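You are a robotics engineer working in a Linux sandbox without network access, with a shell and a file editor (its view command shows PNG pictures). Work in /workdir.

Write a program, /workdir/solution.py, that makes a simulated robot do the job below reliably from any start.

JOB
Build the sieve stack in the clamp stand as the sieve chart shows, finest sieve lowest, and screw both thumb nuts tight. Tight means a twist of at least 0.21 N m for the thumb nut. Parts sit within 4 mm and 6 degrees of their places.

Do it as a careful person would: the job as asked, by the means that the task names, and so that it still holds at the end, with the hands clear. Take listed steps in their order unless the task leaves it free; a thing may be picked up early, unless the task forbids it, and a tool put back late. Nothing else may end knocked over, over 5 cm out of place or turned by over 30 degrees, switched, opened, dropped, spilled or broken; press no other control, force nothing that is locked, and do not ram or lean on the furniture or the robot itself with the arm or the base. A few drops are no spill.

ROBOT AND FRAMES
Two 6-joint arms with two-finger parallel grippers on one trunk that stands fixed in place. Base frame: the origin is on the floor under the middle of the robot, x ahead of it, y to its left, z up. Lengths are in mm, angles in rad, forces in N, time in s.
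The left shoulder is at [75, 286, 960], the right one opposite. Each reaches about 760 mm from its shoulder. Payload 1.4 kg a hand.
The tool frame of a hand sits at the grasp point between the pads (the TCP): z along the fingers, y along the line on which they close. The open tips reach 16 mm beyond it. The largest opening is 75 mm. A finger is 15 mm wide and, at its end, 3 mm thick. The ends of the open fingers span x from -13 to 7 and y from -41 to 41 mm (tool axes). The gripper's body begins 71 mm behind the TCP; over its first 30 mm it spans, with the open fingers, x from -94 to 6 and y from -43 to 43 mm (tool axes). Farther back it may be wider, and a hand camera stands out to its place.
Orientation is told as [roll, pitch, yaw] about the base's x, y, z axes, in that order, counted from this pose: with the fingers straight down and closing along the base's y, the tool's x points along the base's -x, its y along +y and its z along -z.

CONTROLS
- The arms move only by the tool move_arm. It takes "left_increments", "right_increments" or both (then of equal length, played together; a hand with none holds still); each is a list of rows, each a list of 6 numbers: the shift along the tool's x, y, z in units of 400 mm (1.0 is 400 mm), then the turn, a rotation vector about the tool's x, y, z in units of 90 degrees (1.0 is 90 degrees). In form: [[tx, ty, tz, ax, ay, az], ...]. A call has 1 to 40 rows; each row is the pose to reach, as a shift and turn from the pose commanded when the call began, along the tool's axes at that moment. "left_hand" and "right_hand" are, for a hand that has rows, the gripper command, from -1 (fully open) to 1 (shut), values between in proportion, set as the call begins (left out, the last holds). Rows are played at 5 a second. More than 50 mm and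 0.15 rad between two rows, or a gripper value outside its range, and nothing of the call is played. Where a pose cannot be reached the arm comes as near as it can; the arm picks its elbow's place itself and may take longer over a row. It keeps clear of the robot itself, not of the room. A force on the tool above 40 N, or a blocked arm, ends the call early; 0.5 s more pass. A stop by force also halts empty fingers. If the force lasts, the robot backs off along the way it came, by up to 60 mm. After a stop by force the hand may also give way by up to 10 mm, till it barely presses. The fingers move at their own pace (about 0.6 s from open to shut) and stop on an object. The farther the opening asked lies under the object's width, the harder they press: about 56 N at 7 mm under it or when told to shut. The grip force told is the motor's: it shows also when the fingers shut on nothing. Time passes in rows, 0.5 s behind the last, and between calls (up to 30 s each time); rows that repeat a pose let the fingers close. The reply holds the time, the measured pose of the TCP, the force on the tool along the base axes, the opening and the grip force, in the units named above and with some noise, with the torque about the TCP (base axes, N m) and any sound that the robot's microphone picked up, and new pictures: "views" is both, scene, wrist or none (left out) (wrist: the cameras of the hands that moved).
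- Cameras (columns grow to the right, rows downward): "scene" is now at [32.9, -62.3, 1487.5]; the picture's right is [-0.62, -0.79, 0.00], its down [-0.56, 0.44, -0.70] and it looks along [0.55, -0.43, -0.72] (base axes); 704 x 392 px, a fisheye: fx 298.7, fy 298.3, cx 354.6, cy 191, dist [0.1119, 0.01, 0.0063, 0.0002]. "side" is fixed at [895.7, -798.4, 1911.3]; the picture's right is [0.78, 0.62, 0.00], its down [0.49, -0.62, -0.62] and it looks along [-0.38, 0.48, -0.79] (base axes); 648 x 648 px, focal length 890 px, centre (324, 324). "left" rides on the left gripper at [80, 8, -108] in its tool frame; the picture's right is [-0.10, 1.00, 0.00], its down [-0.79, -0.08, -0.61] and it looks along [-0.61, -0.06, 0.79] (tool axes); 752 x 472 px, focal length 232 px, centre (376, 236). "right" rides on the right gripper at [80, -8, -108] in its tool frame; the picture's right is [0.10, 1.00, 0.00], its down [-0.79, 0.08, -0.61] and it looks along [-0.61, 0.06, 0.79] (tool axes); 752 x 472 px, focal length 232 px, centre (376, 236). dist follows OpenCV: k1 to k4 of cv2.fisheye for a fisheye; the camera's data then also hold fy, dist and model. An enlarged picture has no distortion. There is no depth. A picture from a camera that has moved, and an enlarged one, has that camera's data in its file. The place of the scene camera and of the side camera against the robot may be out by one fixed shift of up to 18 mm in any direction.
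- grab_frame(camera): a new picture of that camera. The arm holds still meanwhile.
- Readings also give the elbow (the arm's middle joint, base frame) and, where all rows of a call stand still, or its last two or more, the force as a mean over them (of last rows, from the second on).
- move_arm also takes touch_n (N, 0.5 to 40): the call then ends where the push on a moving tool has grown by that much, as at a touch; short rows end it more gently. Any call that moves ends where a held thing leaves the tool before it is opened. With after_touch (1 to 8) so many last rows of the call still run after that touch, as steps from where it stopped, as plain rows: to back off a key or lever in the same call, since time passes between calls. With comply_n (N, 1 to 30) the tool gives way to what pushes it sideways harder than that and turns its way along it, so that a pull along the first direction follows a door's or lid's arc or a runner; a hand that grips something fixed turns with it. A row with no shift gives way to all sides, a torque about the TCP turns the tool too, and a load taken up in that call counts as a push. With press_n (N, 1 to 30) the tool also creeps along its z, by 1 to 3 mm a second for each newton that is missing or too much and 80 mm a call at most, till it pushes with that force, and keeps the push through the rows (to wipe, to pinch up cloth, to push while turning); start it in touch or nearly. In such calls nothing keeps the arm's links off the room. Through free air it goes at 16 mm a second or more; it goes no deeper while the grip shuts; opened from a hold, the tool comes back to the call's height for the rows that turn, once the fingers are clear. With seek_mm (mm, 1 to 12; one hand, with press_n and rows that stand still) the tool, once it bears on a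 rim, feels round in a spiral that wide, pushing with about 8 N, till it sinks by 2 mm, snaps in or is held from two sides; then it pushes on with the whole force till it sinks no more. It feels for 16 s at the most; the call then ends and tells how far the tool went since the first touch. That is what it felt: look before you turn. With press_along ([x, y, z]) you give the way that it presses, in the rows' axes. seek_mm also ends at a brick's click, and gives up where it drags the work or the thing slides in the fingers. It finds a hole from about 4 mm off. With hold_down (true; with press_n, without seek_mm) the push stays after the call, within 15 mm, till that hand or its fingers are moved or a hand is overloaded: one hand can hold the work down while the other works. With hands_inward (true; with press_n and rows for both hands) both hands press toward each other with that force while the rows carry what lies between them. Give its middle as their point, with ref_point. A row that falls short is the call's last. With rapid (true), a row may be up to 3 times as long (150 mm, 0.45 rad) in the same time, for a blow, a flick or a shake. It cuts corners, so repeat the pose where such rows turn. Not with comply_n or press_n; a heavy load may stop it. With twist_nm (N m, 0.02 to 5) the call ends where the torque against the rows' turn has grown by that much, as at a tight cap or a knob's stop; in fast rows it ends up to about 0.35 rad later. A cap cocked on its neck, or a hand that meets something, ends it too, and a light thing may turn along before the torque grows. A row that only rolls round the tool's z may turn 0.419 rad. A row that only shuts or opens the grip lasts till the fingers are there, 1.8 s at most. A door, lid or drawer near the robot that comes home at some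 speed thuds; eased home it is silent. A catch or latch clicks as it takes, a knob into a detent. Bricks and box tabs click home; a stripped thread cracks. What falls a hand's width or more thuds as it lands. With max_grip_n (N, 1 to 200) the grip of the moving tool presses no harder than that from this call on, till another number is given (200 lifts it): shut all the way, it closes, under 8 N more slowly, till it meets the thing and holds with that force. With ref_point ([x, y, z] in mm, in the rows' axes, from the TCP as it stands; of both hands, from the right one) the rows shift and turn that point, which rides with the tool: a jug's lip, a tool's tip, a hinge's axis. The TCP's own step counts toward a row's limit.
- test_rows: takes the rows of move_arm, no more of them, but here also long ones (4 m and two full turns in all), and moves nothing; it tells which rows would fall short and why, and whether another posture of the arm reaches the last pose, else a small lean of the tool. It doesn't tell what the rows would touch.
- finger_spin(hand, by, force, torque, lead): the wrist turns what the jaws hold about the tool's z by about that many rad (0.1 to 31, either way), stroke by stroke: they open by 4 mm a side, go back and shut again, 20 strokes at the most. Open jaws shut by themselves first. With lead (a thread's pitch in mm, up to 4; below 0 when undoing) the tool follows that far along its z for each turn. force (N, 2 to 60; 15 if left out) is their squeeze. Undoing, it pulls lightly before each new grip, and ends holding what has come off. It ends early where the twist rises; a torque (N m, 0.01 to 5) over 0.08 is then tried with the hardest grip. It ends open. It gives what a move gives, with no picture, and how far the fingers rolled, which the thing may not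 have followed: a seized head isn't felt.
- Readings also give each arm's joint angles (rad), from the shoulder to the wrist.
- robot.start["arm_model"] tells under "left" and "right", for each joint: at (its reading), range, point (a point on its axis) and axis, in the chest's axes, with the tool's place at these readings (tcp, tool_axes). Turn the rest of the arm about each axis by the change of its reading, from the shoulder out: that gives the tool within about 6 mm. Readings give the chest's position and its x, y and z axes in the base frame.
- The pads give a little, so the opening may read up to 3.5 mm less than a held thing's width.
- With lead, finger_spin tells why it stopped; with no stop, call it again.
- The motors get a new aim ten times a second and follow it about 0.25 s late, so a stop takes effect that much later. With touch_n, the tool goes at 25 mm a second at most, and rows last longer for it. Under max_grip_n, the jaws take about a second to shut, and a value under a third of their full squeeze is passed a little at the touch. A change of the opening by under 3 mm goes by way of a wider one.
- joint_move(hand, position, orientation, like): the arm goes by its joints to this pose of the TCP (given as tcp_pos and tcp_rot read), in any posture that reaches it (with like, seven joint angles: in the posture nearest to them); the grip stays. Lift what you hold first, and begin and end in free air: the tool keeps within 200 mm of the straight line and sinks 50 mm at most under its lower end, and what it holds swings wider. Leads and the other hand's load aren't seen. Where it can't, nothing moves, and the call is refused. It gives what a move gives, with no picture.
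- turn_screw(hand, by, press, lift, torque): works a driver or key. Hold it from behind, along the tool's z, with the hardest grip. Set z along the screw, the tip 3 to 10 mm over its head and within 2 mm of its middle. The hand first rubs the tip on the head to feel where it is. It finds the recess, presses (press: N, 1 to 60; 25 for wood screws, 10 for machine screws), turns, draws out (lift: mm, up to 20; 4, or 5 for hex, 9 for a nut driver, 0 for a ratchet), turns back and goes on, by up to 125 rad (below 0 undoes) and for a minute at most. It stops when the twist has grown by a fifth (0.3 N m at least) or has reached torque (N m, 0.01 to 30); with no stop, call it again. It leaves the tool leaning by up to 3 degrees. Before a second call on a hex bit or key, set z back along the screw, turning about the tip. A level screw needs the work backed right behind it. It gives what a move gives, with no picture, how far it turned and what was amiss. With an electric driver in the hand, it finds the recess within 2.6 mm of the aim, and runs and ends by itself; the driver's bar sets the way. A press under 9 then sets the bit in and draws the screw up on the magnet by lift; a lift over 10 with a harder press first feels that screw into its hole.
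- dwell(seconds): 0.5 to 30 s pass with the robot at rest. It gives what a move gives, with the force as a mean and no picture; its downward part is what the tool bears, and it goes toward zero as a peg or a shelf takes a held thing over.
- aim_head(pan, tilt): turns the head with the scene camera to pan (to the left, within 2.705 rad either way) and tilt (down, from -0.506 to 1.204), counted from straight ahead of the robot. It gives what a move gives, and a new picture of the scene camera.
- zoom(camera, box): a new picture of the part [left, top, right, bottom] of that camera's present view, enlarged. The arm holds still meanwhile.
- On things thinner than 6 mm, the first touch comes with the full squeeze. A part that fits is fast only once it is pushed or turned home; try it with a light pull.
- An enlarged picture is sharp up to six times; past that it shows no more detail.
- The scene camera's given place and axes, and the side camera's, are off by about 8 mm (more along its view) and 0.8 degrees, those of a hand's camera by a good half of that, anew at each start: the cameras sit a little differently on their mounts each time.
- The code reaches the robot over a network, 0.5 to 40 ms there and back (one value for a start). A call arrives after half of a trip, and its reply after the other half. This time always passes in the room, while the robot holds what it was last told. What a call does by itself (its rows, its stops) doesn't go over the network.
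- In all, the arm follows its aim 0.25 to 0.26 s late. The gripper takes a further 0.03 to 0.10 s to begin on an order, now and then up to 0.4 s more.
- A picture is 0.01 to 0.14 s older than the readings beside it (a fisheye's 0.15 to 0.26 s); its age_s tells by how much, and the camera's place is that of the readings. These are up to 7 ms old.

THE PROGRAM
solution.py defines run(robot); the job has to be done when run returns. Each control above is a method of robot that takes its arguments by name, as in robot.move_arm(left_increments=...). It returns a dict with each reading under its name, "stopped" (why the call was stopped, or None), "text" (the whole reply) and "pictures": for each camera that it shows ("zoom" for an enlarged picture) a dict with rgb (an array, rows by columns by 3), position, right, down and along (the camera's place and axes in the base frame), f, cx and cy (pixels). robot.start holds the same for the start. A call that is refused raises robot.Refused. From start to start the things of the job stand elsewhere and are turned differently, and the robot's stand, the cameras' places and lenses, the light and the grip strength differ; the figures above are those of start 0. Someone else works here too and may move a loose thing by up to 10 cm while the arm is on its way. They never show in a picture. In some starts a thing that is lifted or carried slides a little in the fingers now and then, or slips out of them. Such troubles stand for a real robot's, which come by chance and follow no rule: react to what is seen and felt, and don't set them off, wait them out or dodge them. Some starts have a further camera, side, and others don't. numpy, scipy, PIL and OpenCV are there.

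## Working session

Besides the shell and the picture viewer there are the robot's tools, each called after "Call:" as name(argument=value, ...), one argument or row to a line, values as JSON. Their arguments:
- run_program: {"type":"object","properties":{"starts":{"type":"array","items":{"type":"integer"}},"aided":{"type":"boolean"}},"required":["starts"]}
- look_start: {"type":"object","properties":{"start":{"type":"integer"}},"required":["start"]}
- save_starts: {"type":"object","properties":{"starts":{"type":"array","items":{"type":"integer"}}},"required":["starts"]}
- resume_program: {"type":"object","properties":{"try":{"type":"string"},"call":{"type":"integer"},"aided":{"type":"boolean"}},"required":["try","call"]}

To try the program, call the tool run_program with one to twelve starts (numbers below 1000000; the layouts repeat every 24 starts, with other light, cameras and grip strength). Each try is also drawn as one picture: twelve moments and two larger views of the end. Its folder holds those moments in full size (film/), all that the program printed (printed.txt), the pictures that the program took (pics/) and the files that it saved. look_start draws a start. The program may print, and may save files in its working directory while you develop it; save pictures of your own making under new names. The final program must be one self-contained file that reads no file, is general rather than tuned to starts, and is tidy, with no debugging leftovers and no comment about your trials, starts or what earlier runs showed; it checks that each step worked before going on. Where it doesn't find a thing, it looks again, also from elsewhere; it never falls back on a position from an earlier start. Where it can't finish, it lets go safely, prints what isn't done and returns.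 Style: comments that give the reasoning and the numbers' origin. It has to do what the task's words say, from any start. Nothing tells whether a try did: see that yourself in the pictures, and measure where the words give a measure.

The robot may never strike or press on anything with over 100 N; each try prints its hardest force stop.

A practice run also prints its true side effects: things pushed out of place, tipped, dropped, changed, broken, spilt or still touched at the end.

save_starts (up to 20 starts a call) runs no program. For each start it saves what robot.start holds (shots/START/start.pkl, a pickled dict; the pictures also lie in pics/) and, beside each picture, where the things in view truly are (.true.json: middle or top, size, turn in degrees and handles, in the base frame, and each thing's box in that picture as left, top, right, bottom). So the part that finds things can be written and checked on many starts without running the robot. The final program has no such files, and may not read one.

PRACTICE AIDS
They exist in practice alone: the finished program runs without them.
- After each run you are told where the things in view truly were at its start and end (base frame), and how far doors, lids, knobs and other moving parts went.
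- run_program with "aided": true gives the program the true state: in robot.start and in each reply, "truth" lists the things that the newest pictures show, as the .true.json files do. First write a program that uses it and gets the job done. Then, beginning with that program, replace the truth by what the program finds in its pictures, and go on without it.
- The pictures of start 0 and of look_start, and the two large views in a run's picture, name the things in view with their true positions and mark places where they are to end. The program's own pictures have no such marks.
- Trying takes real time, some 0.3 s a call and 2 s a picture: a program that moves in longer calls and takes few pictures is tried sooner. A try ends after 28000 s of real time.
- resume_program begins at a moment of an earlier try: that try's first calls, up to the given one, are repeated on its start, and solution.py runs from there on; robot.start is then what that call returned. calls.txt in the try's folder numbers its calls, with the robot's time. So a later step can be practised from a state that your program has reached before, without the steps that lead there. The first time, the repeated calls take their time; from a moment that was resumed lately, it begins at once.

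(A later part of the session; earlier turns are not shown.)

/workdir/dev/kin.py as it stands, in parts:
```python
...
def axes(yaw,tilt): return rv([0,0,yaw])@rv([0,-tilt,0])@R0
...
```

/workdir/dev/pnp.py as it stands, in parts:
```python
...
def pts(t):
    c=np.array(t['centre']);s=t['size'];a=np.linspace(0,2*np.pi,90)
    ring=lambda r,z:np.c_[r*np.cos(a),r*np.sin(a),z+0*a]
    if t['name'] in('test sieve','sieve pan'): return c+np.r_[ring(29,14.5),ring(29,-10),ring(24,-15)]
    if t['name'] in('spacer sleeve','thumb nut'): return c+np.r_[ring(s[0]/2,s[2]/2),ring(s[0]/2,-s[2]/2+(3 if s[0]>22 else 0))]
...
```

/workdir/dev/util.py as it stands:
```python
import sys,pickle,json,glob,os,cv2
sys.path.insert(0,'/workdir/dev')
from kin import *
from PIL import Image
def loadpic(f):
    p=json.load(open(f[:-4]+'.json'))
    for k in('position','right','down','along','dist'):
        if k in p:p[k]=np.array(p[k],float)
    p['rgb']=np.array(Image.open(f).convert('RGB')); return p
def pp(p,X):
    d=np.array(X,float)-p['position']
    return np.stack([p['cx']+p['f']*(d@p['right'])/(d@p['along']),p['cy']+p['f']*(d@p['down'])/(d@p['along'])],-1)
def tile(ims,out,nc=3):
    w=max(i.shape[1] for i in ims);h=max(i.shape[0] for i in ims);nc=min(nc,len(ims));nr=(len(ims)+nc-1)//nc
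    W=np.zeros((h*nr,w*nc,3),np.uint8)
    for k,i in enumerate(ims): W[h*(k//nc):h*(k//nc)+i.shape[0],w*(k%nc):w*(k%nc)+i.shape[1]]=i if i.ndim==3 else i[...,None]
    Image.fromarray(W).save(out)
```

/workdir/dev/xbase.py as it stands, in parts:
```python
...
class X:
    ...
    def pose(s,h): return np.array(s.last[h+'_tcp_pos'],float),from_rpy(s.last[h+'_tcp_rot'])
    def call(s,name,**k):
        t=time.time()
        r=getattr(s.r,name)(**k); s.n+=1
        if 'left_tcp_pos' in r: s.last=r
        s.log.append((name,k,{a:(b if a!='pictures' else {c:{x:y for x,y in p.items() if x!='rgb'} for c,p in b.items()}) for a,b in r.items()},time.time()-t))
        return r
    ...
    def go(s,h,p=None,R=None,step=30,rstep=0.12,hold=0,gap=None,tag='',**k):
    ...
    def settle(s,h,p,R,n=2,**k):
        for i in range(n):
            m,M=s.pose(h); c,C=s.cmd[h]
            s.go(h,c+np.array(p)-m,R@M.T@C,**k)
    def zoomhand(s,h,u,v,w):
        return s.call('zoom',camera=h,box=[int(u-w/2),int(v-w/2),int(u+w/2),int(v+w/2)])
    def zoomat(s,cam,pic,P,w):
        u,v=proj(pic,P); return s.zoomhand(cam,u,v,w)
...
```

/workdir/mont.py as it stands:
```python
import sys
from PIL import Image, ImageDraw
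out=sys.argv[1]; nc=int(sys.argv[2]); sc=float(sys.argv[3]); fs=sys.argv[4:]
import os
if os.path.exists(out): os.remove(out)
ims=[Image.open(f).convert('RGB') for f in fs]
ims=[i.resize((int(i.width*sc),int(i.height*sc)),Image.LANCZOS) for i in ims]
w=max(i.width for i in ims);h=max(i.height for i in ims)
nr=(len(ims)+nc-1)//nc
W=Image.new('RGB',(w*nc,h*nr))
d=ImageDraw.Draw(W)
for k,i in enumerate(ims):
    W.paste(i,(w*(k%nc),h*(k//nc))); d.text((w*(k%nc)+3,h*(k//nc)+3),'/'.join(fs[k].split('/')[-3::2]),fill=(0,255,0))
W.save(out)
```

View /tmp/m1.png

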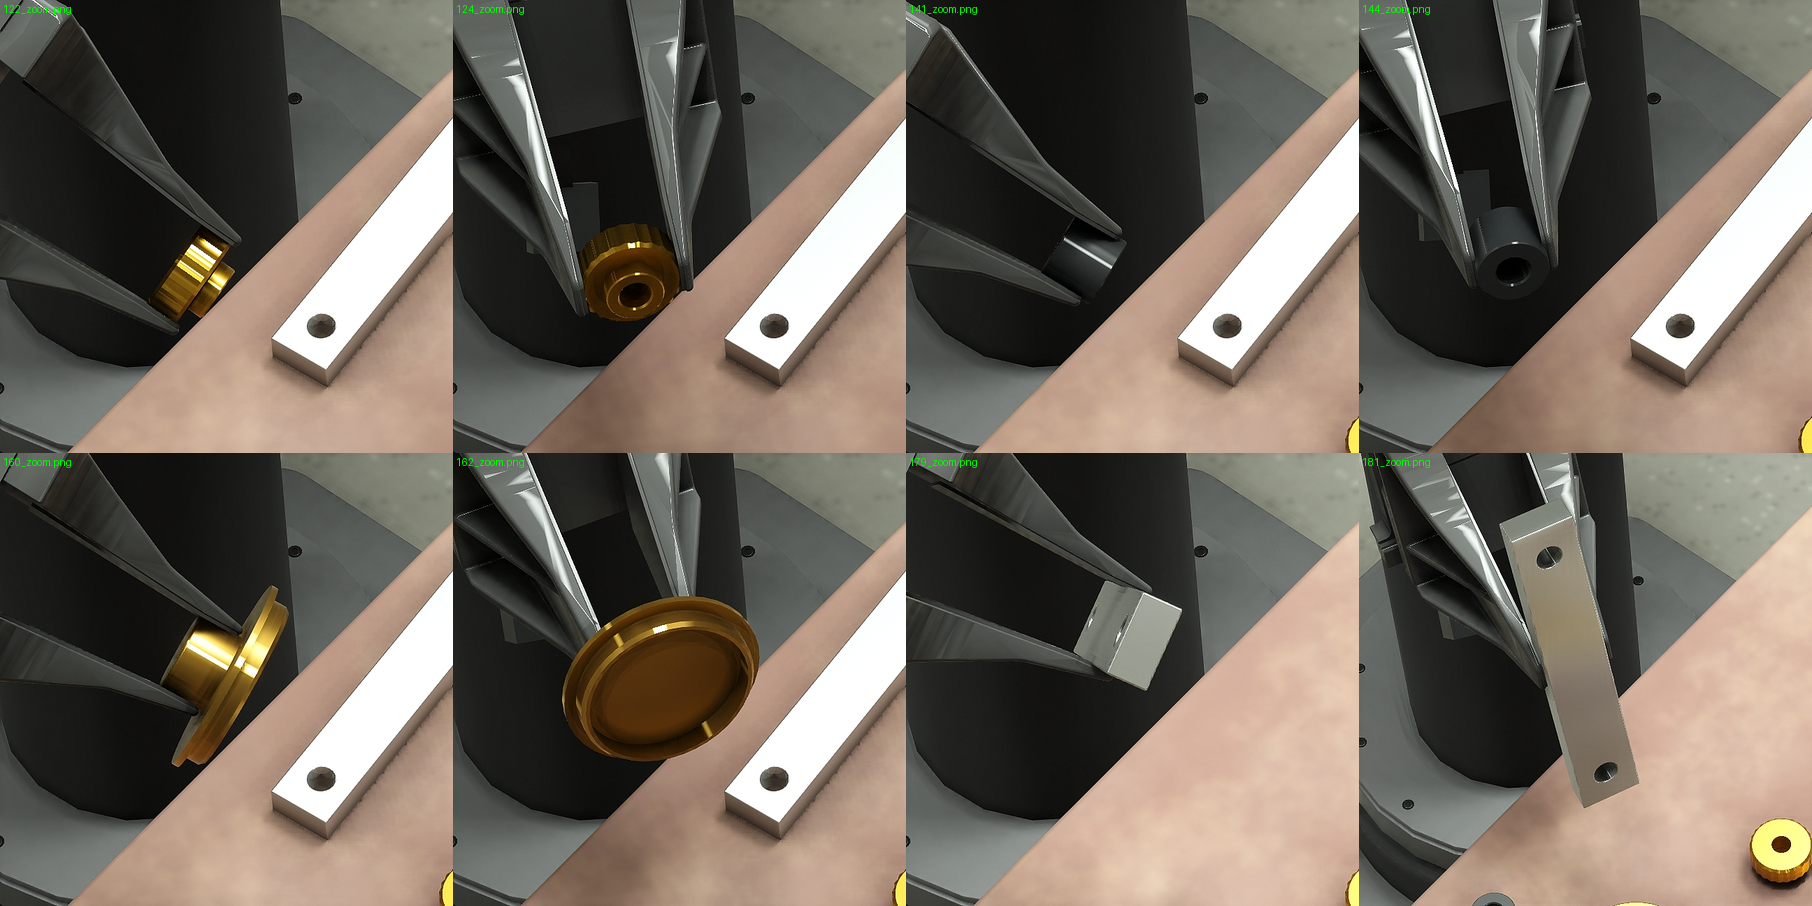

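```bash
cd /workdir; cat > dev/notes.py <<'E'
import pickle,sys,re
L=pickle.load(open(sys.argv[1]+'/log.pkl','rb'))
for n,(name,k,r,t) in enumerate(L):
    x=[l for l in r['text'].split('\n') if not re.match(r'(t|chest \w+|head pan, tilt|(left|right)_(tcp_pos|tcp_rot|force|wrist_torque|finger_gap|grasp_force|joint angles|elbow|mean force)):',l) and 'times; it' not in l and l]
    if x: print(n+1,name,x,[a for a in r if not a.startswith(('left_','right_','chest','head'))and a not in('t','text','truth','pictures','stopped')],r['stopped'])
E
python3 dev/notes.py runs/007_start0 | cut -c1-400;  sed 's/ F \[.*\] g/ g/' runs/007_start0/printed.txt | cut -c1-170 | sed -n '39,46p;76,86p'
```

```text
1 move_arm ["left joints allow a turn about the tool's z of: [2.269, -1.745]"] ["left joints allow a turn about the tool's z of"] None
2 move_arm ["left joints allow a turn about the tool's z of: [2.269, -1.745]"] ["left joints allow a turn about the tool's z of"] None
3 move_arm ["left joints allow a turn about the tool's z of: [2.269, -1.745]"] ["left joints allow a turn about the tool's z of"] None
4 move_arm ["left joints allow a turn about the tool's z of: [2.269, -1.745]"] ["left joints allow a turn about the tool's z of"] None
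5 move_arm ["left joints allow a turn about the tool's z of: [2.269, -1.745]"] ["left joints allow a turn about the tool's z of"] None
6 move_arm ["left joints allow a turn about the tool's z of: [2.269, -1.745]"] ["left joints allow a turn about the tool's z of"] None
7 move_arm ["left joints allow a turn about the tool's z of: [2.269, -1.745]"] ["left joints allow a turn about the tool's z of"] None
8 move_arm ["left joints allow a turn about the tool's z of: [2.269, -1.745]"] ["left joints allow a turn about the tool's z of"] None
9 move_arm ["left joints allow a turn about the tool's z of: [2.269, -1.745]"] ["left joints allow a turn about the tool's z of"] None
10 move_arm ["left joints allow a turn about the tool's z of: [2.269, -1.745]"] ["left joints allow a turn about the tool's z of"] None
11 move_arm ["left joints allow a turn about the tool's z of: [2.269, -1.745]"] ["left joints allow a turn about the tool's z of"] None
12 move_arm ["left joints allow a turn about the tool's z of: [2.269, -1.745]"] ["left joints allow a turn about the tool's z of"] None
13 move_arm ["left joints allow a turn about the tool's z of: [2.269, -1.745]"] ["left joints allow a turn about the tool's z of"] None
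14 move_arm ["left joints allow a turn about the tool's z of: [2.269, -1.745]"] ["left joints allow a turn about the tool's z of"] None
15 move_arm ["left joints allow a turn about the tool's z of: [2.269, -1.745]"] ["left joints allow a turn about the tool's z of"] None
16 move_arm ["left joints allow a turn about the tool's z of: [2.269, -1.745]"] ["left joints allow a turn about the tool's z of"] None
17 move_arm ["left joints allow a turn about the tool's z of: [2.269, -1.745]"] ["left joints allow a turn about the tool's z of"] None
18 move_arm ["left joints allow a turn about the tool's z of: [2.269, -1.745]"] ["left joints allow a turn about the tool's z of"] None
19 move_arm ["left joints allow a turn about the tool's z of: [2.269, -1.745]"] ["left joints allow a turn about the tool's z of"] None
20 move_arm ["left joints allow a turn about the tool's z of: [2.269, -1.745]"] ["left joints allow a turn about the tool's z of"] None
21 move_arm ["left joints allow a turn about the tool's z of: [2.269, -1.745]"] ["left joints allow a turn about the tool's z of"] None
22 move_arm ["left joints allow a turn about the tool's z of: [2.269, -1.745]"] ["left joints allow a turn about the tool's z of"] None
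23 move_arm ["left joints allow a turn about the tool's z of: [2.269, -1.745]"] ["left joints allow a turn about the tool's z of"] None
24 move_arm ["left joints allow a turn about the tool's z of: [2.269, -1.745]"] ["left joints allow a turn about the tool's z of"] None
25 move_arm ["left joints allow a turn about the tool's z of: [2.269, -1.745]"] ["left joints allow a turn about the tool's z of"] None
26 move_arm ["left joints allow a turn about the tool's z of: [2.269, -1.745]"] ["left joints allow a turn about the tool's z of"] None
27 move_arm ["left joints allow a turn about the tool's z of: [2.269, -1.745]"] ["left joints allow a turn about the tool's z of"] None
28 move_arm ["left joints allow a turn about the tool's z of: [2.269, -1.745]"] ["left joints allow a turn about the tool's z of"] None
29 move_arm ["left joints allow a turn about the tool's z of: [2.269, -1.745]"] ["left joints allow a turn about the tool's z of"] None
30 move_arm ["left joints allow a turn about the tool's z of: [2.269, -1.745]"] ["left joints allow a turn about the tool's z of"] None
31 move_arm ["left joints allow a turn about the tool's z of: [2.269, -1.745]"] ["left joints allow a turn about the tool's z of"] None
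32 move_arm ["left joints allow a turn about the tool's z of: [2.269, -1.745]"] ["left joints allow a turn about the tool's z of"] None
33 move_arm ["left joints allow a turn about the tool's z of: [2.269, -1.745]"] ["left joints allow a turn about the tool's z of"] None
34 move_arm ["left joints allow a turn about the tool's z of: [2.269, -1.745]"] ["left joints allow a turn about the tool's z of"] None
35 move_arm ["left joints allow a turn about the tool's z of: [2.269, -1.745]"] ["left joints allow a turn about the tool's z of"] None
36 move_arm ["left joints allow a turn about the tool's z of: [2.269, -1.745]"] ["left joints allow a turn about the tool's z of"] None
37 move_arm ["left joints allow a turn about the tool's z of: [2.269, -1.745]"] ["left joints allow a turn about the tool's z of"] None
38 move_arm ["left joints allow a turn about the tool's z of: [2.269, -1.745]"] ["left joints allow a turn about the tool's z of"] None
39 move_arm ["left joints allow a turn about the tool's z of: [2.269, -1.745]"] ["left joints allow a turn about the tool's z of"] None
40 move_arm ["left joints allow a turn about the tool's z of: [2.269, -1.745]"] ["left joints allow a turn about the tool's z of"] None
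41 move_arm ["left joints allow a turn about the tool's z of: [2.269, -1.745]"] ["left joints allow a turn about the tool's z of"] None
42 move_arm ["left joints allow a turn about the tool's z of: [2.269, -1.745]"] ["left joints allow a turn about the tool's z of"] None
43 move_arm ["left joints allow a turn about the tool's z of: [2.269, -1.745]"] ["left joints allow a turn about the tool's z of"] None
44 move_arm ["left joints allow a turn about the tool's z of: [2.269, -1.745]"] ["left joints allow a turn about the tool's z of"] None
45 move_arm ["left joints allow a turn about the tool's z of: [2.269, -1.745]"] ["left joints allow a turn about the tool's z of"] None
46 move_arm ["left joints allow a turn about the tool's z of: [2.269, -1.745]"] ["left joints allow a turn about the tool's z of"] None
47 move_arm ["left joints allow a turn about the tool's z of: [2.269, -1.745]"] ["left joints allow a turn about the tool's z of"] None
48 move_arm ["left joints allow a turn about the tool's z of: [2.269, -1.745]"] ["left joints allow a turn about the tool's z of"] None
49 move_arm ["left joints allow a turn about the tool's z of: [2.269, -1.745]"] ["left joints allow a turn about the tool's z of"] None
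50 move_arm ["left joints allow a turn about the tool's z of: [2.269, -1.745]"] ["left joints allow a turn about the tool's z of"] None
51 move_arm ["left joints allow a turn about the tool's z of: [2.269, -1.745]"] ["left joints allow a turn about the tool's z of"] None
52 move_arm ["left joints allow a turn about the tool's z of: [2.269, -1.745]"] ["left joints allow a turn about the tool's z of"] None
53 move_arm ["left joints allow a turn about the tool's z of: [2.269, -1.745]"] ["left joints allow a turn about the tool's z of"] None
54 move_arm ["left joints allow a turn about the tool's z of: [2.269, -1.745]"] ["left joints allow a turn about the tool's z of"] None
55 move_arm ["left joints allow a turn about the tool's z of: [2.269, -1.745]"] ["left joints allow a turn about the tool's z of"] None
56 move_arm ["left joints allow a turn about the tool's z of: [2.269, -1.745]"] ["left joints allow a turn about the tool's z of"] None
57 move_arm ["left joints allow a turn about the tool's z of: [2.269, -1.745]"] ["left joints allow a turn about the tool's z of"] None
58 move_arm ["left joints allow a turn about the tool's z of: [2.269, -1.745]"] ["left joints allow a turn about the tool's z of"] None
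59 move_arm ["left joints allow a turn about the tool's z of: [2.269, -1.745]"] ["left joints allow a turn about the tool's z of"] None
60 move_arm ["left joints allow a turn about the tool's z of: [2.269, -1.745]"] ["left joints allow a turn about the tool's z of"] None
61 move_arm ["left joints allow a turn about the tool's z of: [2.269, -1.745]"] ["left joints allow a turn about the tool's z of"] None
62 move_arm ["left joints allow a turn about the tool's z of: [2.269, -1.745]"] ["left joints allow a turn about the tool's z of"] None
63 move_arm ["left joints allow a turn about the tool's z of: [2.269, -1.745]"] ["left joints allow a turn about the tool's z of"] None
64 move_arm ["left joints allow a turn about the tool's z of: [2.269, -1.745]"] ["left joints allow a turn about the tool's z of"] None
65 move_arm ["left joints allow a turn about the tool's z of: [2.269, -1.745]"] ["left joints allow a turn about the tool's z of"] None
66 move_arm ["left joints allow a turn about the tool's z of: [2.269, -1.745]"] ["left joints allow a turn about the tool's z of"] None
67 move_arm ["left joints allow a turn about the tool's z of: [2.269, -1.745]"] ["left joints allow a turn about the tool's z of"] None
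68 move_arm ["left joints allow a turn about the tool's z of: [2.269, -1.745]"] ["left joints allow a turn about the tool's z of"] None
69 move_arm ["left joints allow a turn about the tool's z of: [2.269, -1.745]"] ["left joints allow a turn about the tool's z of"] None
70 move_arm ["left joints allow a turn about the tool's z of: [2.269, -1.745]"] ["left joints allow a turn about the tool's z of"] None
71 move_arm ["left joints allow a turn about the tool's z of: [2.269, -1.745]"] ["left joints allow a turn about the tool's z of"] None
72 move_arm ["left joints allow a turn about the tool's z of: [2.269, -1.745]"] ["left joints allow a turn about the tool's z of"] None
73 move_arm ["left joints allow a turn about the tool's z of: [2.269, -1.745]"] ["left joints allow a turn about the tool's z of"] None
74 move_arm ["left joints allow a turn about the tool's z of: [2.269, -1.745]"] ["left joints allow a turn about the tool's z of"] None
75 move_arm ["left joints allow a turn about the tool's z of: [2.269, -1.745]"] ["left joints allow a turn about the tool's z of"] None
76 move_arm ["left joints allow a turn about the tool's z of: [2.269, -1.745]"] ["left joints allow a turn about the tool's z of"] None
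77 move_arm ["left joints allow a turn about the tool's z of: [2.269, -1.745]"] ["left joints allow a turn about the tool's z of"] None
78 move_arm ["left joints allow a turn about the tool's z of: [2.269, -1.745]"] ["left joints allow a turn about the tool's z of"] None
79 move_arm ["left joints allow a turn about the tool's z of: [2.269, -1.745]"] ["left joints allow a turn about the tool's z of"] None
80 move_arm ["left joints allow a turn about the tool's z of: [2.269, -1.745]"] ["left joints allow a turn about the tool's z of"] None
81 move_arm ["left joints allow a turn about the tool's z of: [2.269, -1.745]"] ["left joints allow a turn about the tool's z of"] None
82 move_arm ["left joints allow a turn about the tool's z of: [2.269, -1.745]"] ["left joints allow a turn about the tool's z of"] None
83 move_arm ["left joints allow a turn about the tool's z of: [2.269, -1.745]"] ["left joints allow a turn about the tool's z of"] None
84 move_arm ["left joints allow a turn about the tool's z of: [2.269, -1.745]"] ["left joints allow a turn about the tool's z of"] None
85 move_arm ["left joints allow a turn about the tool's z of: [2.269, -1.745]"] ["left joints allow a turn about the tool's z of"] None
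86 move_arm ["left joints allow a turn about the tool's z of: [2.269, -1.745]"] ["left joints allow a turn about the tool's z of"] None
87 move_arm ["left joints allow a turn about the tool's z of: [2.269, -1.745]"] ["left joints allow a turn about the tool's z of"] None
88 move_arm ["left joints allow a turn about the tool's z of: [2.269, -1.745]"] ["left joints allow a turn about the tool's z of"] None
89 move_arm ["left joints allow a turn about the tool's z of: [2.269, -1.745]"] ["left joints allow a turn about the tool's z of"] None
90 move_arm ["left joints allow a turn about the tool's z of: [2.269, -1.745]"] ["left joints allow a turn about the tool's z of"] None
91 move_arm ["left joints allow a turn about the tool's z of: [2.269, -1.745]"] ["left joints allow a turn about the tool's z of"] None
92 move_arm ["left joints allow a turn about the tool's z of: [1.396, -2.793]"] ["left joints allow a turn about the tool's z of"] None
93 move_arm ['right hand out of reach, approached as far as the arm can: row 12 (row 12: joint 4 at its end (1 is at the shoulder); short by 11.0 mm and 0.0 rad)', "right joints allow a turn about the tool's z of: [2.094, -2.094]"] ['right hand out of reach, approached as far as the arm can', "right joints allow a turn about the tool's z of"] None
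94 move_arm ["right joints allow a turn about the tool's z of: [2.094, -2.094]"] ["right joints allow a turn about the tool's z of"] None
95 move_arm ["right joints allow a turn about the tool's z of: [2.094, -2.094]"] ["right joints allow a turn about the tool's z of"] None
96 move_arm ["right joints allow a turn about the tool's z of: [2.094, -2.094]"] ["right joints allow a turn about the tool's z of"] None
97 move_arm ["right joints allow a turn about the tool's z of: [2.094, -2.094]"] ["right joints allow a turn about the tool's z of"] None
98 move_arm ["right joints allow a turn about the tool's z of: [2.094, -2.094]"] ["right joints allow a turn about the tool's z of"] None
99 move_arm ['right hand out of reach, approached as far as the arm can: row 5 (row 5: joint 4 at its end (1 is at the shoulder); short by 5.0 mm and 0.0 rad)', "right joints allow a turn about the tool's z of: [2.094, -2.094]"] ['right hand out of reach, approached as far as the arm can', "right joints allow a turn about the tool's z of"] None
100 move_arm ["right joints allow a turn about the tool's z of: [1.92, -2.269]"] ["right joints allow a turn about the tool's z of"] None
102 move_arm ['right hand out of reach, approached as far as the arm can: row 11 (row 11: joint 4 at its end (1 is at the shoulder); short by 1.0 mm and 0.087 rad)', "right joints allow a turn about the tool's z of: [0.524, -0.349]"] ['right hand out of reach, approached as far as the arm can', "right joints allow a turn about the tool's z of"] None
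104 move_arm ["right joints allow a turn about the tool's z of: [2.094, -2.094]"] ["right joints allow a turn about the tool's z of"] None
105 move_arm ["right joints allow a turn about the tool's z of: [2.094, -2.094]"] ["right joints allow a turn about the tool's z of"] None
106 move_arm ["right joints allow a turn about the tool's z of: [2.094, -2.094]"] ["right joints allow a turn about the tool's z of"] None
107 move_arm ["right joints allow a turn about the tool's z of: [2.094, -2.094]"] ["right joints allow a turn about the tool's z of"] None
108 move_arm ["right joints allow a turn about the tool's z of: [2.094, -2.094]"] ["right joints allow a turn about the tool's z of"] None
109 move_arm ["right joints allow a turn about the tool's z of: [2.443, -1.745]"] ["right joints allow a turn about the tool's z of"] None
110 move_arm ["right joints allow a turn about the tool's z of: [2.443, -1.745]"] ["right joints allow a turn about the tool's z of"] None
111 move_arm ["right joints allow a turn about the tool's z of: [2.269, -1.92]"] ["right joints allow a turn about the tool's z of"] None
112 move_arm ["right joints allow a turn about the tool's z of: [2.269, -1.92]"] ["right joints allow a turn about the tool's z of"] None
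113 move_arm ["right joints allow a turn about the tool's z of: [2.269, -1.92]"] ["right joints allow a turn about the tool's z of"] None
114 move_arm ["right joints allow a turn about the tool's z of: [2.269, -1.92]"] ["right joints allow a turn about the tool's z of"] None
115 move_arm ["right joints allow a turn about the tool's z of: [2.269, -1.92]"] ["right joints allow a turn about the tool's z of"] None
116 move_arm ["right joints allow a turn about the tool's z of: [1.92, -2.269]"] ["right joints allow a turn about the tool's z of"] None
118 move_arm ['right hand out of reach, approached as far as the arm can: row 15 (row 15: joint 4 at its end (1 is at the shoulder); short by 4.0 mm and 0.017 rad)', "right joints allow a turn about the tool's z of: [0.524, -0.349]"] ['right hand out of reach, approached as far as the arm can', "right joints allow a turn about the tool's z of"] None
120 move_arm ["right joints allow a turn about the tool's z of: [2.269, -1.745]"] ["right joints allow a turn about the tool's z of"] None
121 move_arm ["right joints allow a turn about the tool's z of: [2.269, -1.92]"] ["right joints allow a turn about the tool's z of"] None
122 move_arm ["right joints allow a turn about the tool's z of: [2.269, -1.92]"] ["right joints allow a turn about the tool's z of"] None
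123 move_arm ["right joints allow a turn about the tool's z of: [2.269, -1.92]"] ["right joints allow a turn about the tool's z of"] None
124 move_arm ["right joints allow a turn about the tool's z of: [2.443, -1.745]"] ["right joints allow a turn about the tool's z of"] None
125 move_arm ['right hand out of reach, approached as far as the arm can: row 4 (row 4: joint 4 at its end (1 is at the shoulder); short by 27.0 mm and 0.07 rad)', "right joints allow a turn about the tool's z of: [2.269, -1.92]"] ['right hand out of reach, approached as far as the arm can', "right joints allow a turn about the tool's z of"] None
126 move_arm ["right joints allow a turn about the tool's z of: [2.269, -1.92]"] ["right joints allow a turn about the tool's z of"] None
127 move_arm ["right joints allow a turn about the tool's z of: [2.094, -1.92]"] ["right joints allow a turn about the tool's z of"] None
128 move_arm ["right joints allow a turn about the tool's z of: [2.094, -1.92]"] ["right joints allow a turn about the tool's z of"] None
129 move_arm ["right joints allow a turn about the tool's z of: [2.269, -1.92]"] ["right joints allow a turn about the tool's z of"] None
130 move_arm ["right joints allow a turn about the tool's z of: [2.269, -1.92]"] ["right joints allow a turn about the tool's z of"] None
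131 move_arm ['right hand out of reach, approached as far as the arm can: row 5 (row 5: joint 4 at its end (1 is at the shoulder); short by 26.0 mm and 0.0 rad)', "right joints allow a turn about the tool's z of: [2.269, -1.92]"] ['right hand out of reach, approached as far as the arm can', "right joints allow a turn about the tool's z of"] None
132 move_arm ["right joints allow a turn about the tool's z of: [1.92, -2.269]"] ["right joints allow a turn about the tool's z of"] None
134 move_arm ['right hand out of reach, approached as far as the arm can: row 11 (row 11: joint 4 at its end (1 is at the shoulder); short by 1.0 mm and 0.105 rad)', "right joints allow a turn about the tool's z of: [0.349, -0.349]"] ['right hand out of reach, approached as far as the arm can', "right joints allow a turn about the tool's z of"] None
136 move_arm ['right hand out of reach, approached as far as the arm can: row 16 (row 16: joint 4 at its end (1 is at the shoulder); short by 5.0 mm and 0.07 rad)', "right joints allow a turn about the tool's z of: [2.269, -1.92]"] ['right hand out of reach, approached as far as the arm can', "right joints allow a turn about the tool's z of"] None
137 move_arm ["right joints allow a turn about the tool's z of: [2.269, -1.92]"] ["right joints allow a turn about the tool's z of"] None
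138 move_arm ["right joints allow a turn about the tool's z of: [2.269, -1.92]"] ["right joints allow a turn about the tool's z of"] None
139 move_arm ["right joints allow a turn about the tool's z of: [2.269, -1.92]"] ["right joints allow a turn about the tool's z of"] None
140 move_arm ["right joints allow a turn about the tool's z of: [2.269, -1.92]"] ["right joints allow a turn about the tool's z of"] None
141 move_arm ["right joints allow a turn about the tool's z of: [3.665, -0.524]"] ["right joints allow a turn about the tool's z of"] None
142 move_arm ["right joints allow a turn about the tool's z of: [3.665, -0.524]"] ["right joints allow a turn about the tool's z of"] None
143 move_arm ["right joints allow a turn about the tool's z of: [3.491, -0.698]"] ["right joints allow a turn about the tool's z of"] None
144 move_arm ["right joints allow a turn about the tool's z of: [3.491, -0.698]"] ["right joints allow a turn about the tool's z of"] None
145 move_arm ["right joints allow a turn about the tool's z of: [3.491, -0.698]"] ["right joints allow a turn about the tool's z of"] None
146 move_arm ["right joints allow a turn about the tool's z of: [3.491, -0.698]"] ["right joints allow a turn about the tool's z of"] None
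147 move_arm ["right joints allow a turn about the tool's z of: [3.491, -0.698]"] ["right joints allow a turn about the tool's z of"] None
148 move_arm ["right joints allow a turn about the tool's z of: [1.92, -2.094]"] ["right joints allow a turn about the tool's z of"] None
150 move_arm ['right hand out of reach, approached as far as the arm can: row 11 (row 11: joint 4 at its end (1 is at the shoulder); short by 1.0 mm and 0.07 rad)', "right joints allow a turn about the tool's z of: [0.349, -0.349]"] ['right hand out of reach, approached as far as the arm can', "right joints allow a turn about the tool's z of"] None
152 move_arm ["right joints allow a turn about the tool's z of: [3.665, -0.524]"] ["right joints allow a turn about the tool's z of"] None
153 move_arm ["right joints allow a turn about the tool's z of: [3.665, -0.524]"] ["right joints allow a turn about the tool's z of"] None
154 move_arm ["right joints allow a turn about the tool's z of: [3.665, -0.524]"] ["right joints allow a turn about the tool's z of"] None
155 move_arm ["right joints allow a turn about the tool's z of: [3.665, -0.524]"] ["right joints allow a turn about the tool's z of"] None
156 move_arm ["right joints allow a turn about the tool's z of: [3.665, -0.524]"] ["right joints allow a turn about the tool's z of"] None
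157 move_arm ["right joints allow a turn about the tool's z of: [2.269, -1.92]"] ["right joints allow a turn about the tool's z of"] None
158 move_arm ["right joints allow a turn about the tool's z of: [2.269, -1.92]"] ["right joints allow a turn about the tool's z of"] None
159 move_arm ["right joints allow a turn about the tool's z of: [2.094, -2.094]"] ["right joints allow a turn about the tool's z of"] None
160 move_arm ["right joints allow a turn about the tool's z of: [2.094, -2.094]"] ["right joints allow a turn about the tool's z of"] None
161 move_arm ["right joints allow a turn about the tool's z of: [2.094, -2.094]"] ["right joints allow a turn about the tool's z of"] None
162 move_arm ["right joints allow a turn about the tool's z of: [2.094, -2.094]"] ["right joints allow a turn about the tool's z of"] None
163 move_arm ["right joints allow a turn about the tool's z of: [0.0, -2.094]"] ["right joints allow a turn about the tool's z of"] None
164 move_arm ["right joints allow a turn about the tool's z of: [2.094, -2.094]"] ["right joints allow a turn about the tool's z of"] None
166 move_arm ["right joints allow a turn about the tool's z of: [0.349, -0.349]"] ["right joints allow a turn about the tool's z of"] None
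168 move_arm ["right joints allow a turn about the tool's z of: [0.0, 0.0]"] ["right joints allow a turn about the tool's z of"] None
169 move_arm ["right joints allow a turn about the tool's z of: [2.094, -2.094]"] ["right joints allow a turn about the tool's z of"] None
170 move_arm ["right joints allow a turn about the tool's z of: [2.094, -2.094]"] ["right joints allow a turn about the tool's z of"] None
171 move_arm ["right joints allow a turn about the tool's z of: [2.094, -2.094]"] ["right joints allow a turn about the tool's z of"] None
172 move_arm ["right joints allow a turn about the tool's z of: [0.0, 0.0]"] ["right joints allow a turn about the tool's z of"] None
102  t126.9 p [ 470.8 -405.7 1042.2] e [-9.2 -5.7 -7.8] er [3.45 3.3  4.01] g 26.4 56.0  
[{'name': 'thumb nut', 'centre': [476.0, -412.0, 1047.0], 'size': [28.0, 28.0, 15.0], 'yaw': -122.0, 'tilt': 105, 'foot_top_z': [1028.0, 1065.0]}]
104  t130.8 p [ 483.2 -289.9  943.8] e [-16.7  -3.8   4. ] er [ 1.97 -1.46  2.54] g 26.4 55.9  
105  t132.3 p [ 469.3 -283.5  816.6] e [-30.6   2.6   6.8] er [2.21 1.25 3.35] g 26.4 55.7  
106  t134.1 p [ 475.8 -282.6  796.2] e [-24.1   3.5   6.4] er [2.29 0.28 3.42] g 26.4 55.9  
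107  t136.0 p [ 475.1 -281.7  795.8] e [-24.8   4.4   6. ] er [2.17 0.39 3.31] g 75.0 0.1  
108  t137.5 p [ 482.4 -285.9  944.2] e [-17.5   0.2   4.4] er [ 2.2  -1.45  2.83] g 75.0 0.0  
109  t139.0 p [ 381.6 -393.8  942.9] e [-21.4  -6.8  -1.1] er [2.15 1.64 2.09] g 75.0 0.0  
141  t198.8 p [ 321.3 -211.1  931.9] e [-74.7  11.9 -12.1] er [ 3.44  1.31 10.21] g 74.9 0.0  
142  t200.7 p [ 320.4 -202.1  813.1] e [-75.6  20.9 -10.9] er [ 3.61  0.98 11.69] g 74.9 0.1  
143  t202.3 p [ 399.2 -204.2  812.4] e [-72.4  39.7 -12.5] er [ 4.41  0.8  11.7 ] g 74.9 0.1  
144  t203.4 p [ 396.5 -222.1  802.6] e [-71.9  40.6 -11.9] er [ 4.15  0.94 10.75] g 74.9 0.0  
145  t204.5 p [ 396.2 -224.1  794.1] e [-71.7  39.5 -11.8] er [ 3.85  1.08 11.03] g 74.9 0.1  
146 bar t206.6 p [ 396.4 -224.4  793.7] e [-71.5  39.2 -12.2] er [ 3.85  1.24 10.91] g 23.4 56.1  
147  t208.2 p [ 404.9 -232.6  936.9] e [-63.  31. -19.] er [ 4.13 -0.25 10.91] g 23.4 56.0  
148  t213.3 p [ 439.  -371.3 1021.1] e [-41.   28.7 -28.9] er [ 4.02  2.15 11.  ] g 23.4 56.0  
150  t216.0 p [ 442.1 -369.6 1016.2] e [-37.9  30.4 -33.8] er [ 6.66  5.7  15.02] g 23.4 56.2  
[{'name': 'clamp bar', 'centre': [451.0, -376.0, 1022.0], 'size': [144.0, 24.0, 12.0], 'yaw': -14.0, 'tilt': 102, 'foot_top_z': [950.0, 1094.0]}]
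152  t221.0 p [ 393.3 -231.   947.4] e [-74.6  32.6  -8.5] er [ 7.43  2.02 13.45] g 23.4 56.2  
```

```bash
cd /workdir; sed -i "s/and 'times; it' not in l/and 'times; it' not in l and 'joints allow' not in l/; s/print(n+1,name,x,\[a for.*/print(n+1,name,x,r['stopped'])/" dev/notes.py
cat >> dev/xbase.py <<'E'
def tr(x,name,near):
    T=[t for t in x.last['truth'] if t['name']==name]
    return min(T,key=lambda t:np.linalg.norm(np.array(t['centre'])-near))
def rel(x,h,d,**k): return x.go(h,x.cmd[h][0]+np.array(d,float),**k)
def tp(x,h,name,tag=''):
    t=tr(x,name,x.pose(h)[0]); print('    >>',tag,t['centre'],'yaw',t['yaw'],'tilt',t['tilt'],t['foot_top_z']); return np.array(t['centre'])
def tservo(x,h,name,goal,dzs):
    for dz in dzs:
        c=np.array(tr(x,name,x.pose(h)[0])['centre']); rel(x,h,(np.array(goal)+[0,0,dz]-c)*[.8,.8,1],hold=2,step=10)
    tp(x,h,name)
def quiet(x,on=True):
    if on: x.show=lambda *a:None
    else: del x.show
E
cat > dev/e4.py <<'E'
def main(x):
    sd=x.r.start['pictures']['side']
    h='left'; Z=np.array([0,0,1.])
    quiet(x)
    P=np.array([571,13,803.]); R=axes(-25*D,40*D)
    x.go(h,[400,100,980],R,gap=15); x.go(h,P+60*Z,hold=3); x.settle(h,P+30*Z,R,1,hold=2); x.settle(h,P+15*Z,R,1,hold=2);x.settle(h,P,R,1,hold=2)
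    quiet(x,0)
    tp(x,h,'sieve pan')
    x.go(h,gap=40,hold=5,tag='inside',views='wrist'); tp(x,h,'sieve pan')
    rel(x,h,[0,0,80],views='wrist',hold=2); tp(x,h,'sieve pan'); x.zoomhand(h,376,236,180)
    x.zoomat('side',sd,x.pose(h)[0],150); x.call('grab_frame',camera='side')
    x.call('dwell',seconds=20); tp(x,h,'sieve pan')
    x.go(h,[400,0,900],axes(-15*D,40*D)); tp(x,h,'sieve pan')
    x.go(h,P+60*Z,R,hold=2); tp(x,h,'sieve pan')
    x.go(h,P-8*Z,step=4,touch_n=4); tp(x,h,'sieve pan')
    x.go(h,gap=12,hold=5); tp(x,h,'sieve pan')
    quiet(x); rel(x,h,[0,0,100]); x.go(h,[300,400,1000],axes(0,40*D))
    h='right'
    x.go(h,[400,-140,950],axes(0,45*D),gap=75);x.go(h,[500,-140,880],hold=3); x.settle(h,[500,-140,880],axes(0,45*D),2,hold=2)
    quiet(x,0)
    rel(x,h,[70,0,0],step=4,touch_n=8,tag='rods'); x.zoomat('side',sd,[565,-140,950],200); x.call('grab_frame',camera='side'); tp(x,h,'clamp stand')
    quiet(x); x.go(h,[450,-140,900]); x.go(h,[580,-580,900],axes(-10*D,75*D),hold=3); quiet(x,0)
    rel(x,h,[0,0,-80],step=4,touch_n=6,tag='camera');x.zoomat('side',sd,[500,-560,820],200); x.call('grab_frame',camera='side')
    quiet(x); rel(x,h,[0,0,80])
    R=axes(-35*D,45*D); P=np.array([598,-370,795.])-4*np.array([np.cos(-35*D),np.sin(-35*D),0])
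    R=axes(25*D,45*D); P=np.array([598,-370,795.])-4*np.array([np.cos(25*D),np.sin(25*D),0])
    x.go(h,P+80*Z,R,gap=50,hold=3); x.settle(h,P+30*Z,R,1,hold=2); x.settle(h,P+15*Z,R,1,hold=2);quiet(x,0); rel(x,h,[0,0,-25],step=3,touch_n=4); rel(x,h,[0,0,3],hold=2)
    x.go(h,gap=0,hold=5,tag='nut'); tp(x,h,'thumb nut')
    quiet(x)
    rel(x,h,[0,0,80]); x.go(h,[500,-250,1060],axes(10*D,45*D)); x.go(h,[560,-198,1060],hold=3)
    x.call('grab_frame',camera=h)
    tservo(x,h,'thumb nut',[565,-198,1028.5],[15,10,6,3,3]); x.zoomhand(h,376,216,125)
    quiet(x,0)
    for i in range(5): rel(x,h,[0,0,-3],hold=2); tp(x,h,'thumb nut')
    x.zoomhand(h,376,216,125)
E
cat dev/kin.py dev/xbase.py dev/e4.py > solution.py
```

```text
(no output)
```

Call:
run_program(
  starts=[0],
  aided=true,
)

```text
start 0: the program crashed; ended at 69 s after 28 calls; force stops 0; side effects: none; picture: runs/008_start0/film.png
truly, at the start (base frame, mm): sieve pan middle [571.0, 13.0, 790.0], turned -97.0 degrees; test sieve middle [424.0, 1.0, 790.0], turned -14.0 degrees; test sieve middle [468.0, -374.0, 790.0], turned -65.0 degrees; test sieve middle [527.0, 103.0, 790.0], turned -38.0 degrees; test sieve middle [457.0, -93.0, 790.0], turned -123.0 degrees; test sieve middle [560.0, -290.0, 790.0], turned -87.0 degrees; test sieve middle [417.0, 94.0, 790.0], turned -76.0 degrees; sieve lid middle [449.0, -494.0, 786.0], turned 25.0 degrees; clamp bar middle [396.0, -223.0, 781.0], turned -85.0 degrees; spacer sleeve middle [403.0, -387.0, 783.0], turned -10.0 degrees; spacer sleeve middle [494.0, -4.0, 783.0], turned -66.0 degrees; thumb nut middle [491.0, -290.0, 782.0], turned -104.0 degrees; thumb nut middle [598.0, -370.0, 782.0], turned -17.0 degrees; clamp stand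 middle [565.0, -140.0, 898.0], turned -90.0 degrees
truly, at the end (base frame, mm): sieve pan middle [646.0, -31.0, 790.0], turned -96.0 degrees; test sieve middle [424.0, 1.0, 790.0], turned -14.0 degrees; test sieve middle [468.0, -374.0, 790.0], turned -65.0 degrees; test sieve middle [527.0, 103.0, 790.0], turned -38.0 degrees; test sieve middle [457.0, -93.0, 790.0], turned -123.0 degrees; test sieve middle [560.0, -290.0, 790.0], turned -87.0 degrees; test sieve middle [417.0, 94.0, 790.0], turned -76.0 degrees; sieve lid middle [449.0, -494.0, 786.0], turned 25.0 degrees; clamp bar middle [396.0, -223.0, 781.0], turned -85.0 degrees; spacer sleeve middle [403.0, -387.0, 783.0], turned -10.0 degrees; spacer sleeve middle [494.0, -4.0, 783.0], turned -66.0 degrees; thumb nut middle [491.0, -290.0, 782.0], turned -104.0 degrees; thumb nut middle [598.0, -370.0, 782.0], turned -17.0 degrees; soil probe middle [760.0, -400.0, 785.0], turned 0.0 degrees; sieve chart middle [695.0, -256.0, 803.0], turned -89.0 degrees; thick metal rod middle [854.0, -809.0, 868.0], turned -16.0 degrees
truly, parts that move: low spot switch turns from -18 (shut) to 18 (open) degrees: 18 at the start, 18 to 18 on the way, 18 at the end
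 0 [775.0, 805.0]
13  t36.2 p [570.7  14.4 864. ] e [-0.3  1.4  1. ] er [-0.21 -0.46  0.82] F [0.4, -0.7, 0.7] T [-0.01, -0.09, 0.02] g 40.5 0.1  
    >>  [646.0, -31.0, 790.0] yaw -96.0 tilt 0 [775.0, 805.0]
14  t40.3 p [570.7  13.8 804. ] e [-0.3  0.8  9. ] er [ 0.16 -0.07  0.57] F [-2.2, 1.6, 0.0] T [-0.01, -0.01, -0.02] g 40.5 0.1 stopped in row 17 (left hand): the force on the tool changed by as much as was asked; the commanded pose now lies on the row's line, as far along as the tool got 
    >>  [646.0, -31.0, 790.0] yaw -96.0 tilt 0 [775.0, 805.0]
15  t42.2 p [571.2  13.3 804.6] e [ 0.5 -0.5  0.6] er [-0.05 -0.1  -0.11] F [-3.4, 2.4, 0.7] T [0.04, -0.01, 0.0] g 12.3 0.1  
    >>  [646.0, -31.0, 790.0] yaw -96.0 tilt 0 [775.0, 805.0]
22 rods t59.3 p [ 576.6 -137.8  884.9] e [2.7 0.1 5. ] er [ 0.48 -1.13 -0.36] F [-4.7, -0.9, 1.1] T [-0.08, -0.21, -0.09] g 75.1 0.0  
    >>  [588.0, -140.0, 902.0] yaw -90.0 tilt 10 [774.0, 1030.0]
27 camera t69.1 p [ 578.6 -580.9  841.5] e [-1.4 -0.9 21.5] er [ 0.32  0.58 -0.23] F [-2.9, 1.3, 9.3] T [0.34, 1.73, -0.02] g 75.1 0.1 stopped in row 17 (right hand): the force on the tool changed by as much as was asked; the commanded pose now lies on the row's line, as far along as the tool got 
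Traceback (most recent call last):
  File "solution.py", line 79, in run
    try: main(x)
         ~~~~^^^
  File "solution.py", line 116, in main
    rel(x,h,[0,0,-80],step=4,touch_n=6,tag='camera');x.zoomat('side',sd,[500,-560,820],200); x.call('grab_frame',camera='side')
                                                     ~~~~~~~~^^^^^^^^^^^^^^^^^^^^^^^^^^^^^^
  File "solution.py", line 76, in zoomat
    u,v=proj(pic,P); return s.zoomhand(cam,u,v,w)
                            ~~~~~~~~~~^^^^^^^^^^^
  File "solution.py", line 74, in zoomhand
    return s.call('zoom',camera=h,box=[int(u-w/2),int(v-w/2),int(u+w/2),int(v+w/2)])
           ~~~~~~^^^^^^^^^^^^^^^^^^^^^^^^^^^^^^^^^^^^^^^^^^^^^^^^^^^^^^^^^^^^^^^^^^^
  File "solution.py", line 50, in call
    r=getattr(s.r,name)(**k); s.n+=1
Refused: 687 is not a number from 0 to 648
```

```bash
cd /workdir; head -8 runs/008_start0/printed.txt | cut -c1-170; cd runs/008_start0; ls film | tr '\n' ' '; cd pics; python3 /workdir/mont.py /tmp/m1.png 4 0.6 ../film/01*.png $(ls *left.png | sed -n 2p) $(ls *zoom.png | tail -1) $(ls *side.png | tail -1)
```

```text
    >>  [646.0, -31.0, 790.0] yaw -96.0 tilt 0 [775.0, 805.0]
6 inside t10.2 p [571.9  19.9 803. ] e [0.3 7.4 1.9] er [1.93 0.25 0.81] F [-3.0, 4.7, 7.6] T [-0.06, 0.11, -0.08] g 40.2 0.1  
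    >>  [646.0, -31.0, 790.0] yaw -96.0 tilt 0 [775.0, 805.0]
7  t11.7 p [572.8  13.8 878.9] e [ 1.2  1.3 -2.2] er [ 0.55 -0.17 -0.13] F [0.1, 0.6, -0.2] T [-0.02, -0.03, 0.0] g 40.5 0.0  
    >>  [646.0, -31.0, 790.0] yaw -96.0 tilt 0 [775.0, 805.0]
    >>  [646.0, -31.0, 790.0] yaw -96.0 tilt 0 [775.0, 805.0]
12  t34.0 p [397.1  -0.8 897.2] e [-2.9 -0.8 -2.8] er [ 0.09  0.82 -1.44] F [1.9, -1.4, -1.0] T [0.01, 0.01, -0.01] g 40.5 0.0  
    >>  [646.0, -31.0, 790.0] yaw -96.0 tilt 0 [775.0, 805.0]
00_0s.png 01_6s.png 02_12s.png 03_12s.png 04_32s.png 05_40s.png 06_47s.png 07_53s.png 08_59s.png 09_59s.png 10_65s.png 11_69s.png 
```

View /tmp/m1.png

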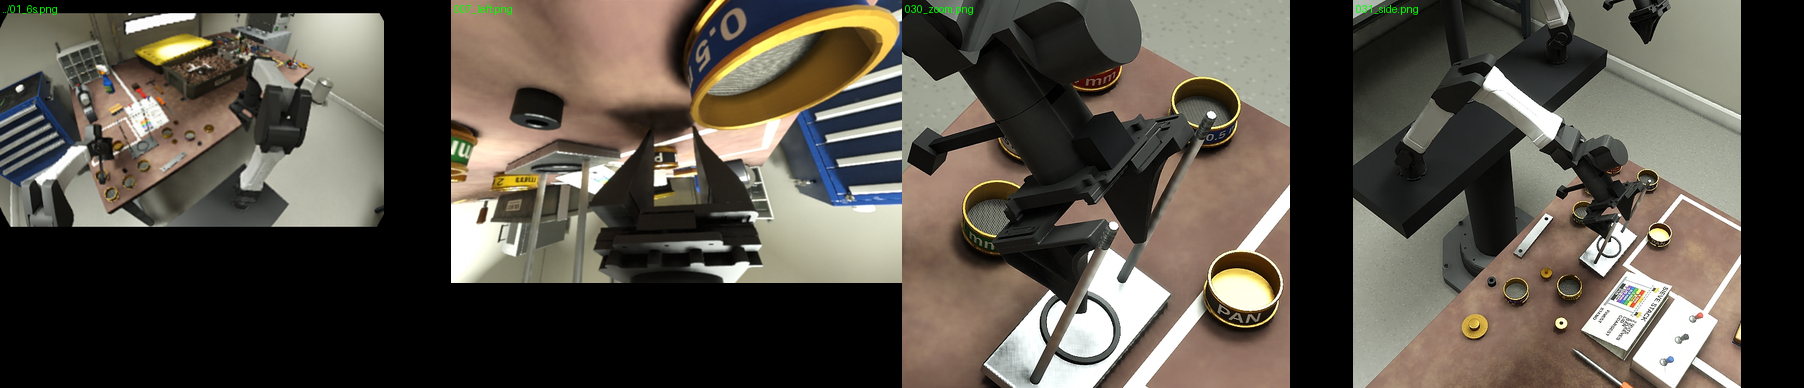

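```bash
cd /workdir; python3 -c "
import pickle
L=pickle.load(open('runs/008_start0/log.pkl','rb'))
for l in L[:6]: print(l[2]['t'],l[2]['left_tcp_pos'],l[2]['left_force'],[(t['centre'],t['yaw']) for t in l[2]['truth'] if t['name']=='sieve pan'])
"
python3 - <<'E'
s=open('/workdir/dev/e4.py').read()
a=s.index("    x.go(h,[400,-140,950]"); b=s.index("    R=axes(25*D,45*D)")
s=s[:a]+s[b:]
s=s.replace("P=np.array([571,13,803.]); R=axes(-25*D,40*D)","P=np.array([424,1,803.]); R=axes(-10*D,40*D)").replace("'sieve pan'","'test sieve'").replace("[400,0,900],axes(-15*D","[480,60,950],axes(-45*D")
open('/workdir/dev/e4.py','w').write(s)
E
cat dev/kin.py dev/xbase.py dev/e4.py > solution.py
```

```text
2.0 [392.8, 105.0, 975.2] [1.5, -1.8, -0.1] [([571.0, 13.0, 790.0], -97.0)]
4.7 [571.4, 14.0, 864.7] [-3.3, 1.0, 0.3] [([646.0, -31.0, 790.0], -96.0)]
6.0 [568.7, 13.5, 832.5] [-2.4, 0.7, 0.6] [([646.0, -31.0, 790.0], -96.0)]
7.1 [572.3, 12.0, 818.7] [-1.4, 1.4, 0.1] [([646.0, -31.0, 790.0], -96.0)]
8.3 [569.0, 13.4, 802.4] [-1.2, 0.4, 3.4] [([646.0, -31.0, 790.0], -96.0)]
10.2 [571.9, 19.9, 803.0] [-3.0, 4.7, 7.6] [([646.0, -31.0, 790.0], -96.0)]
```

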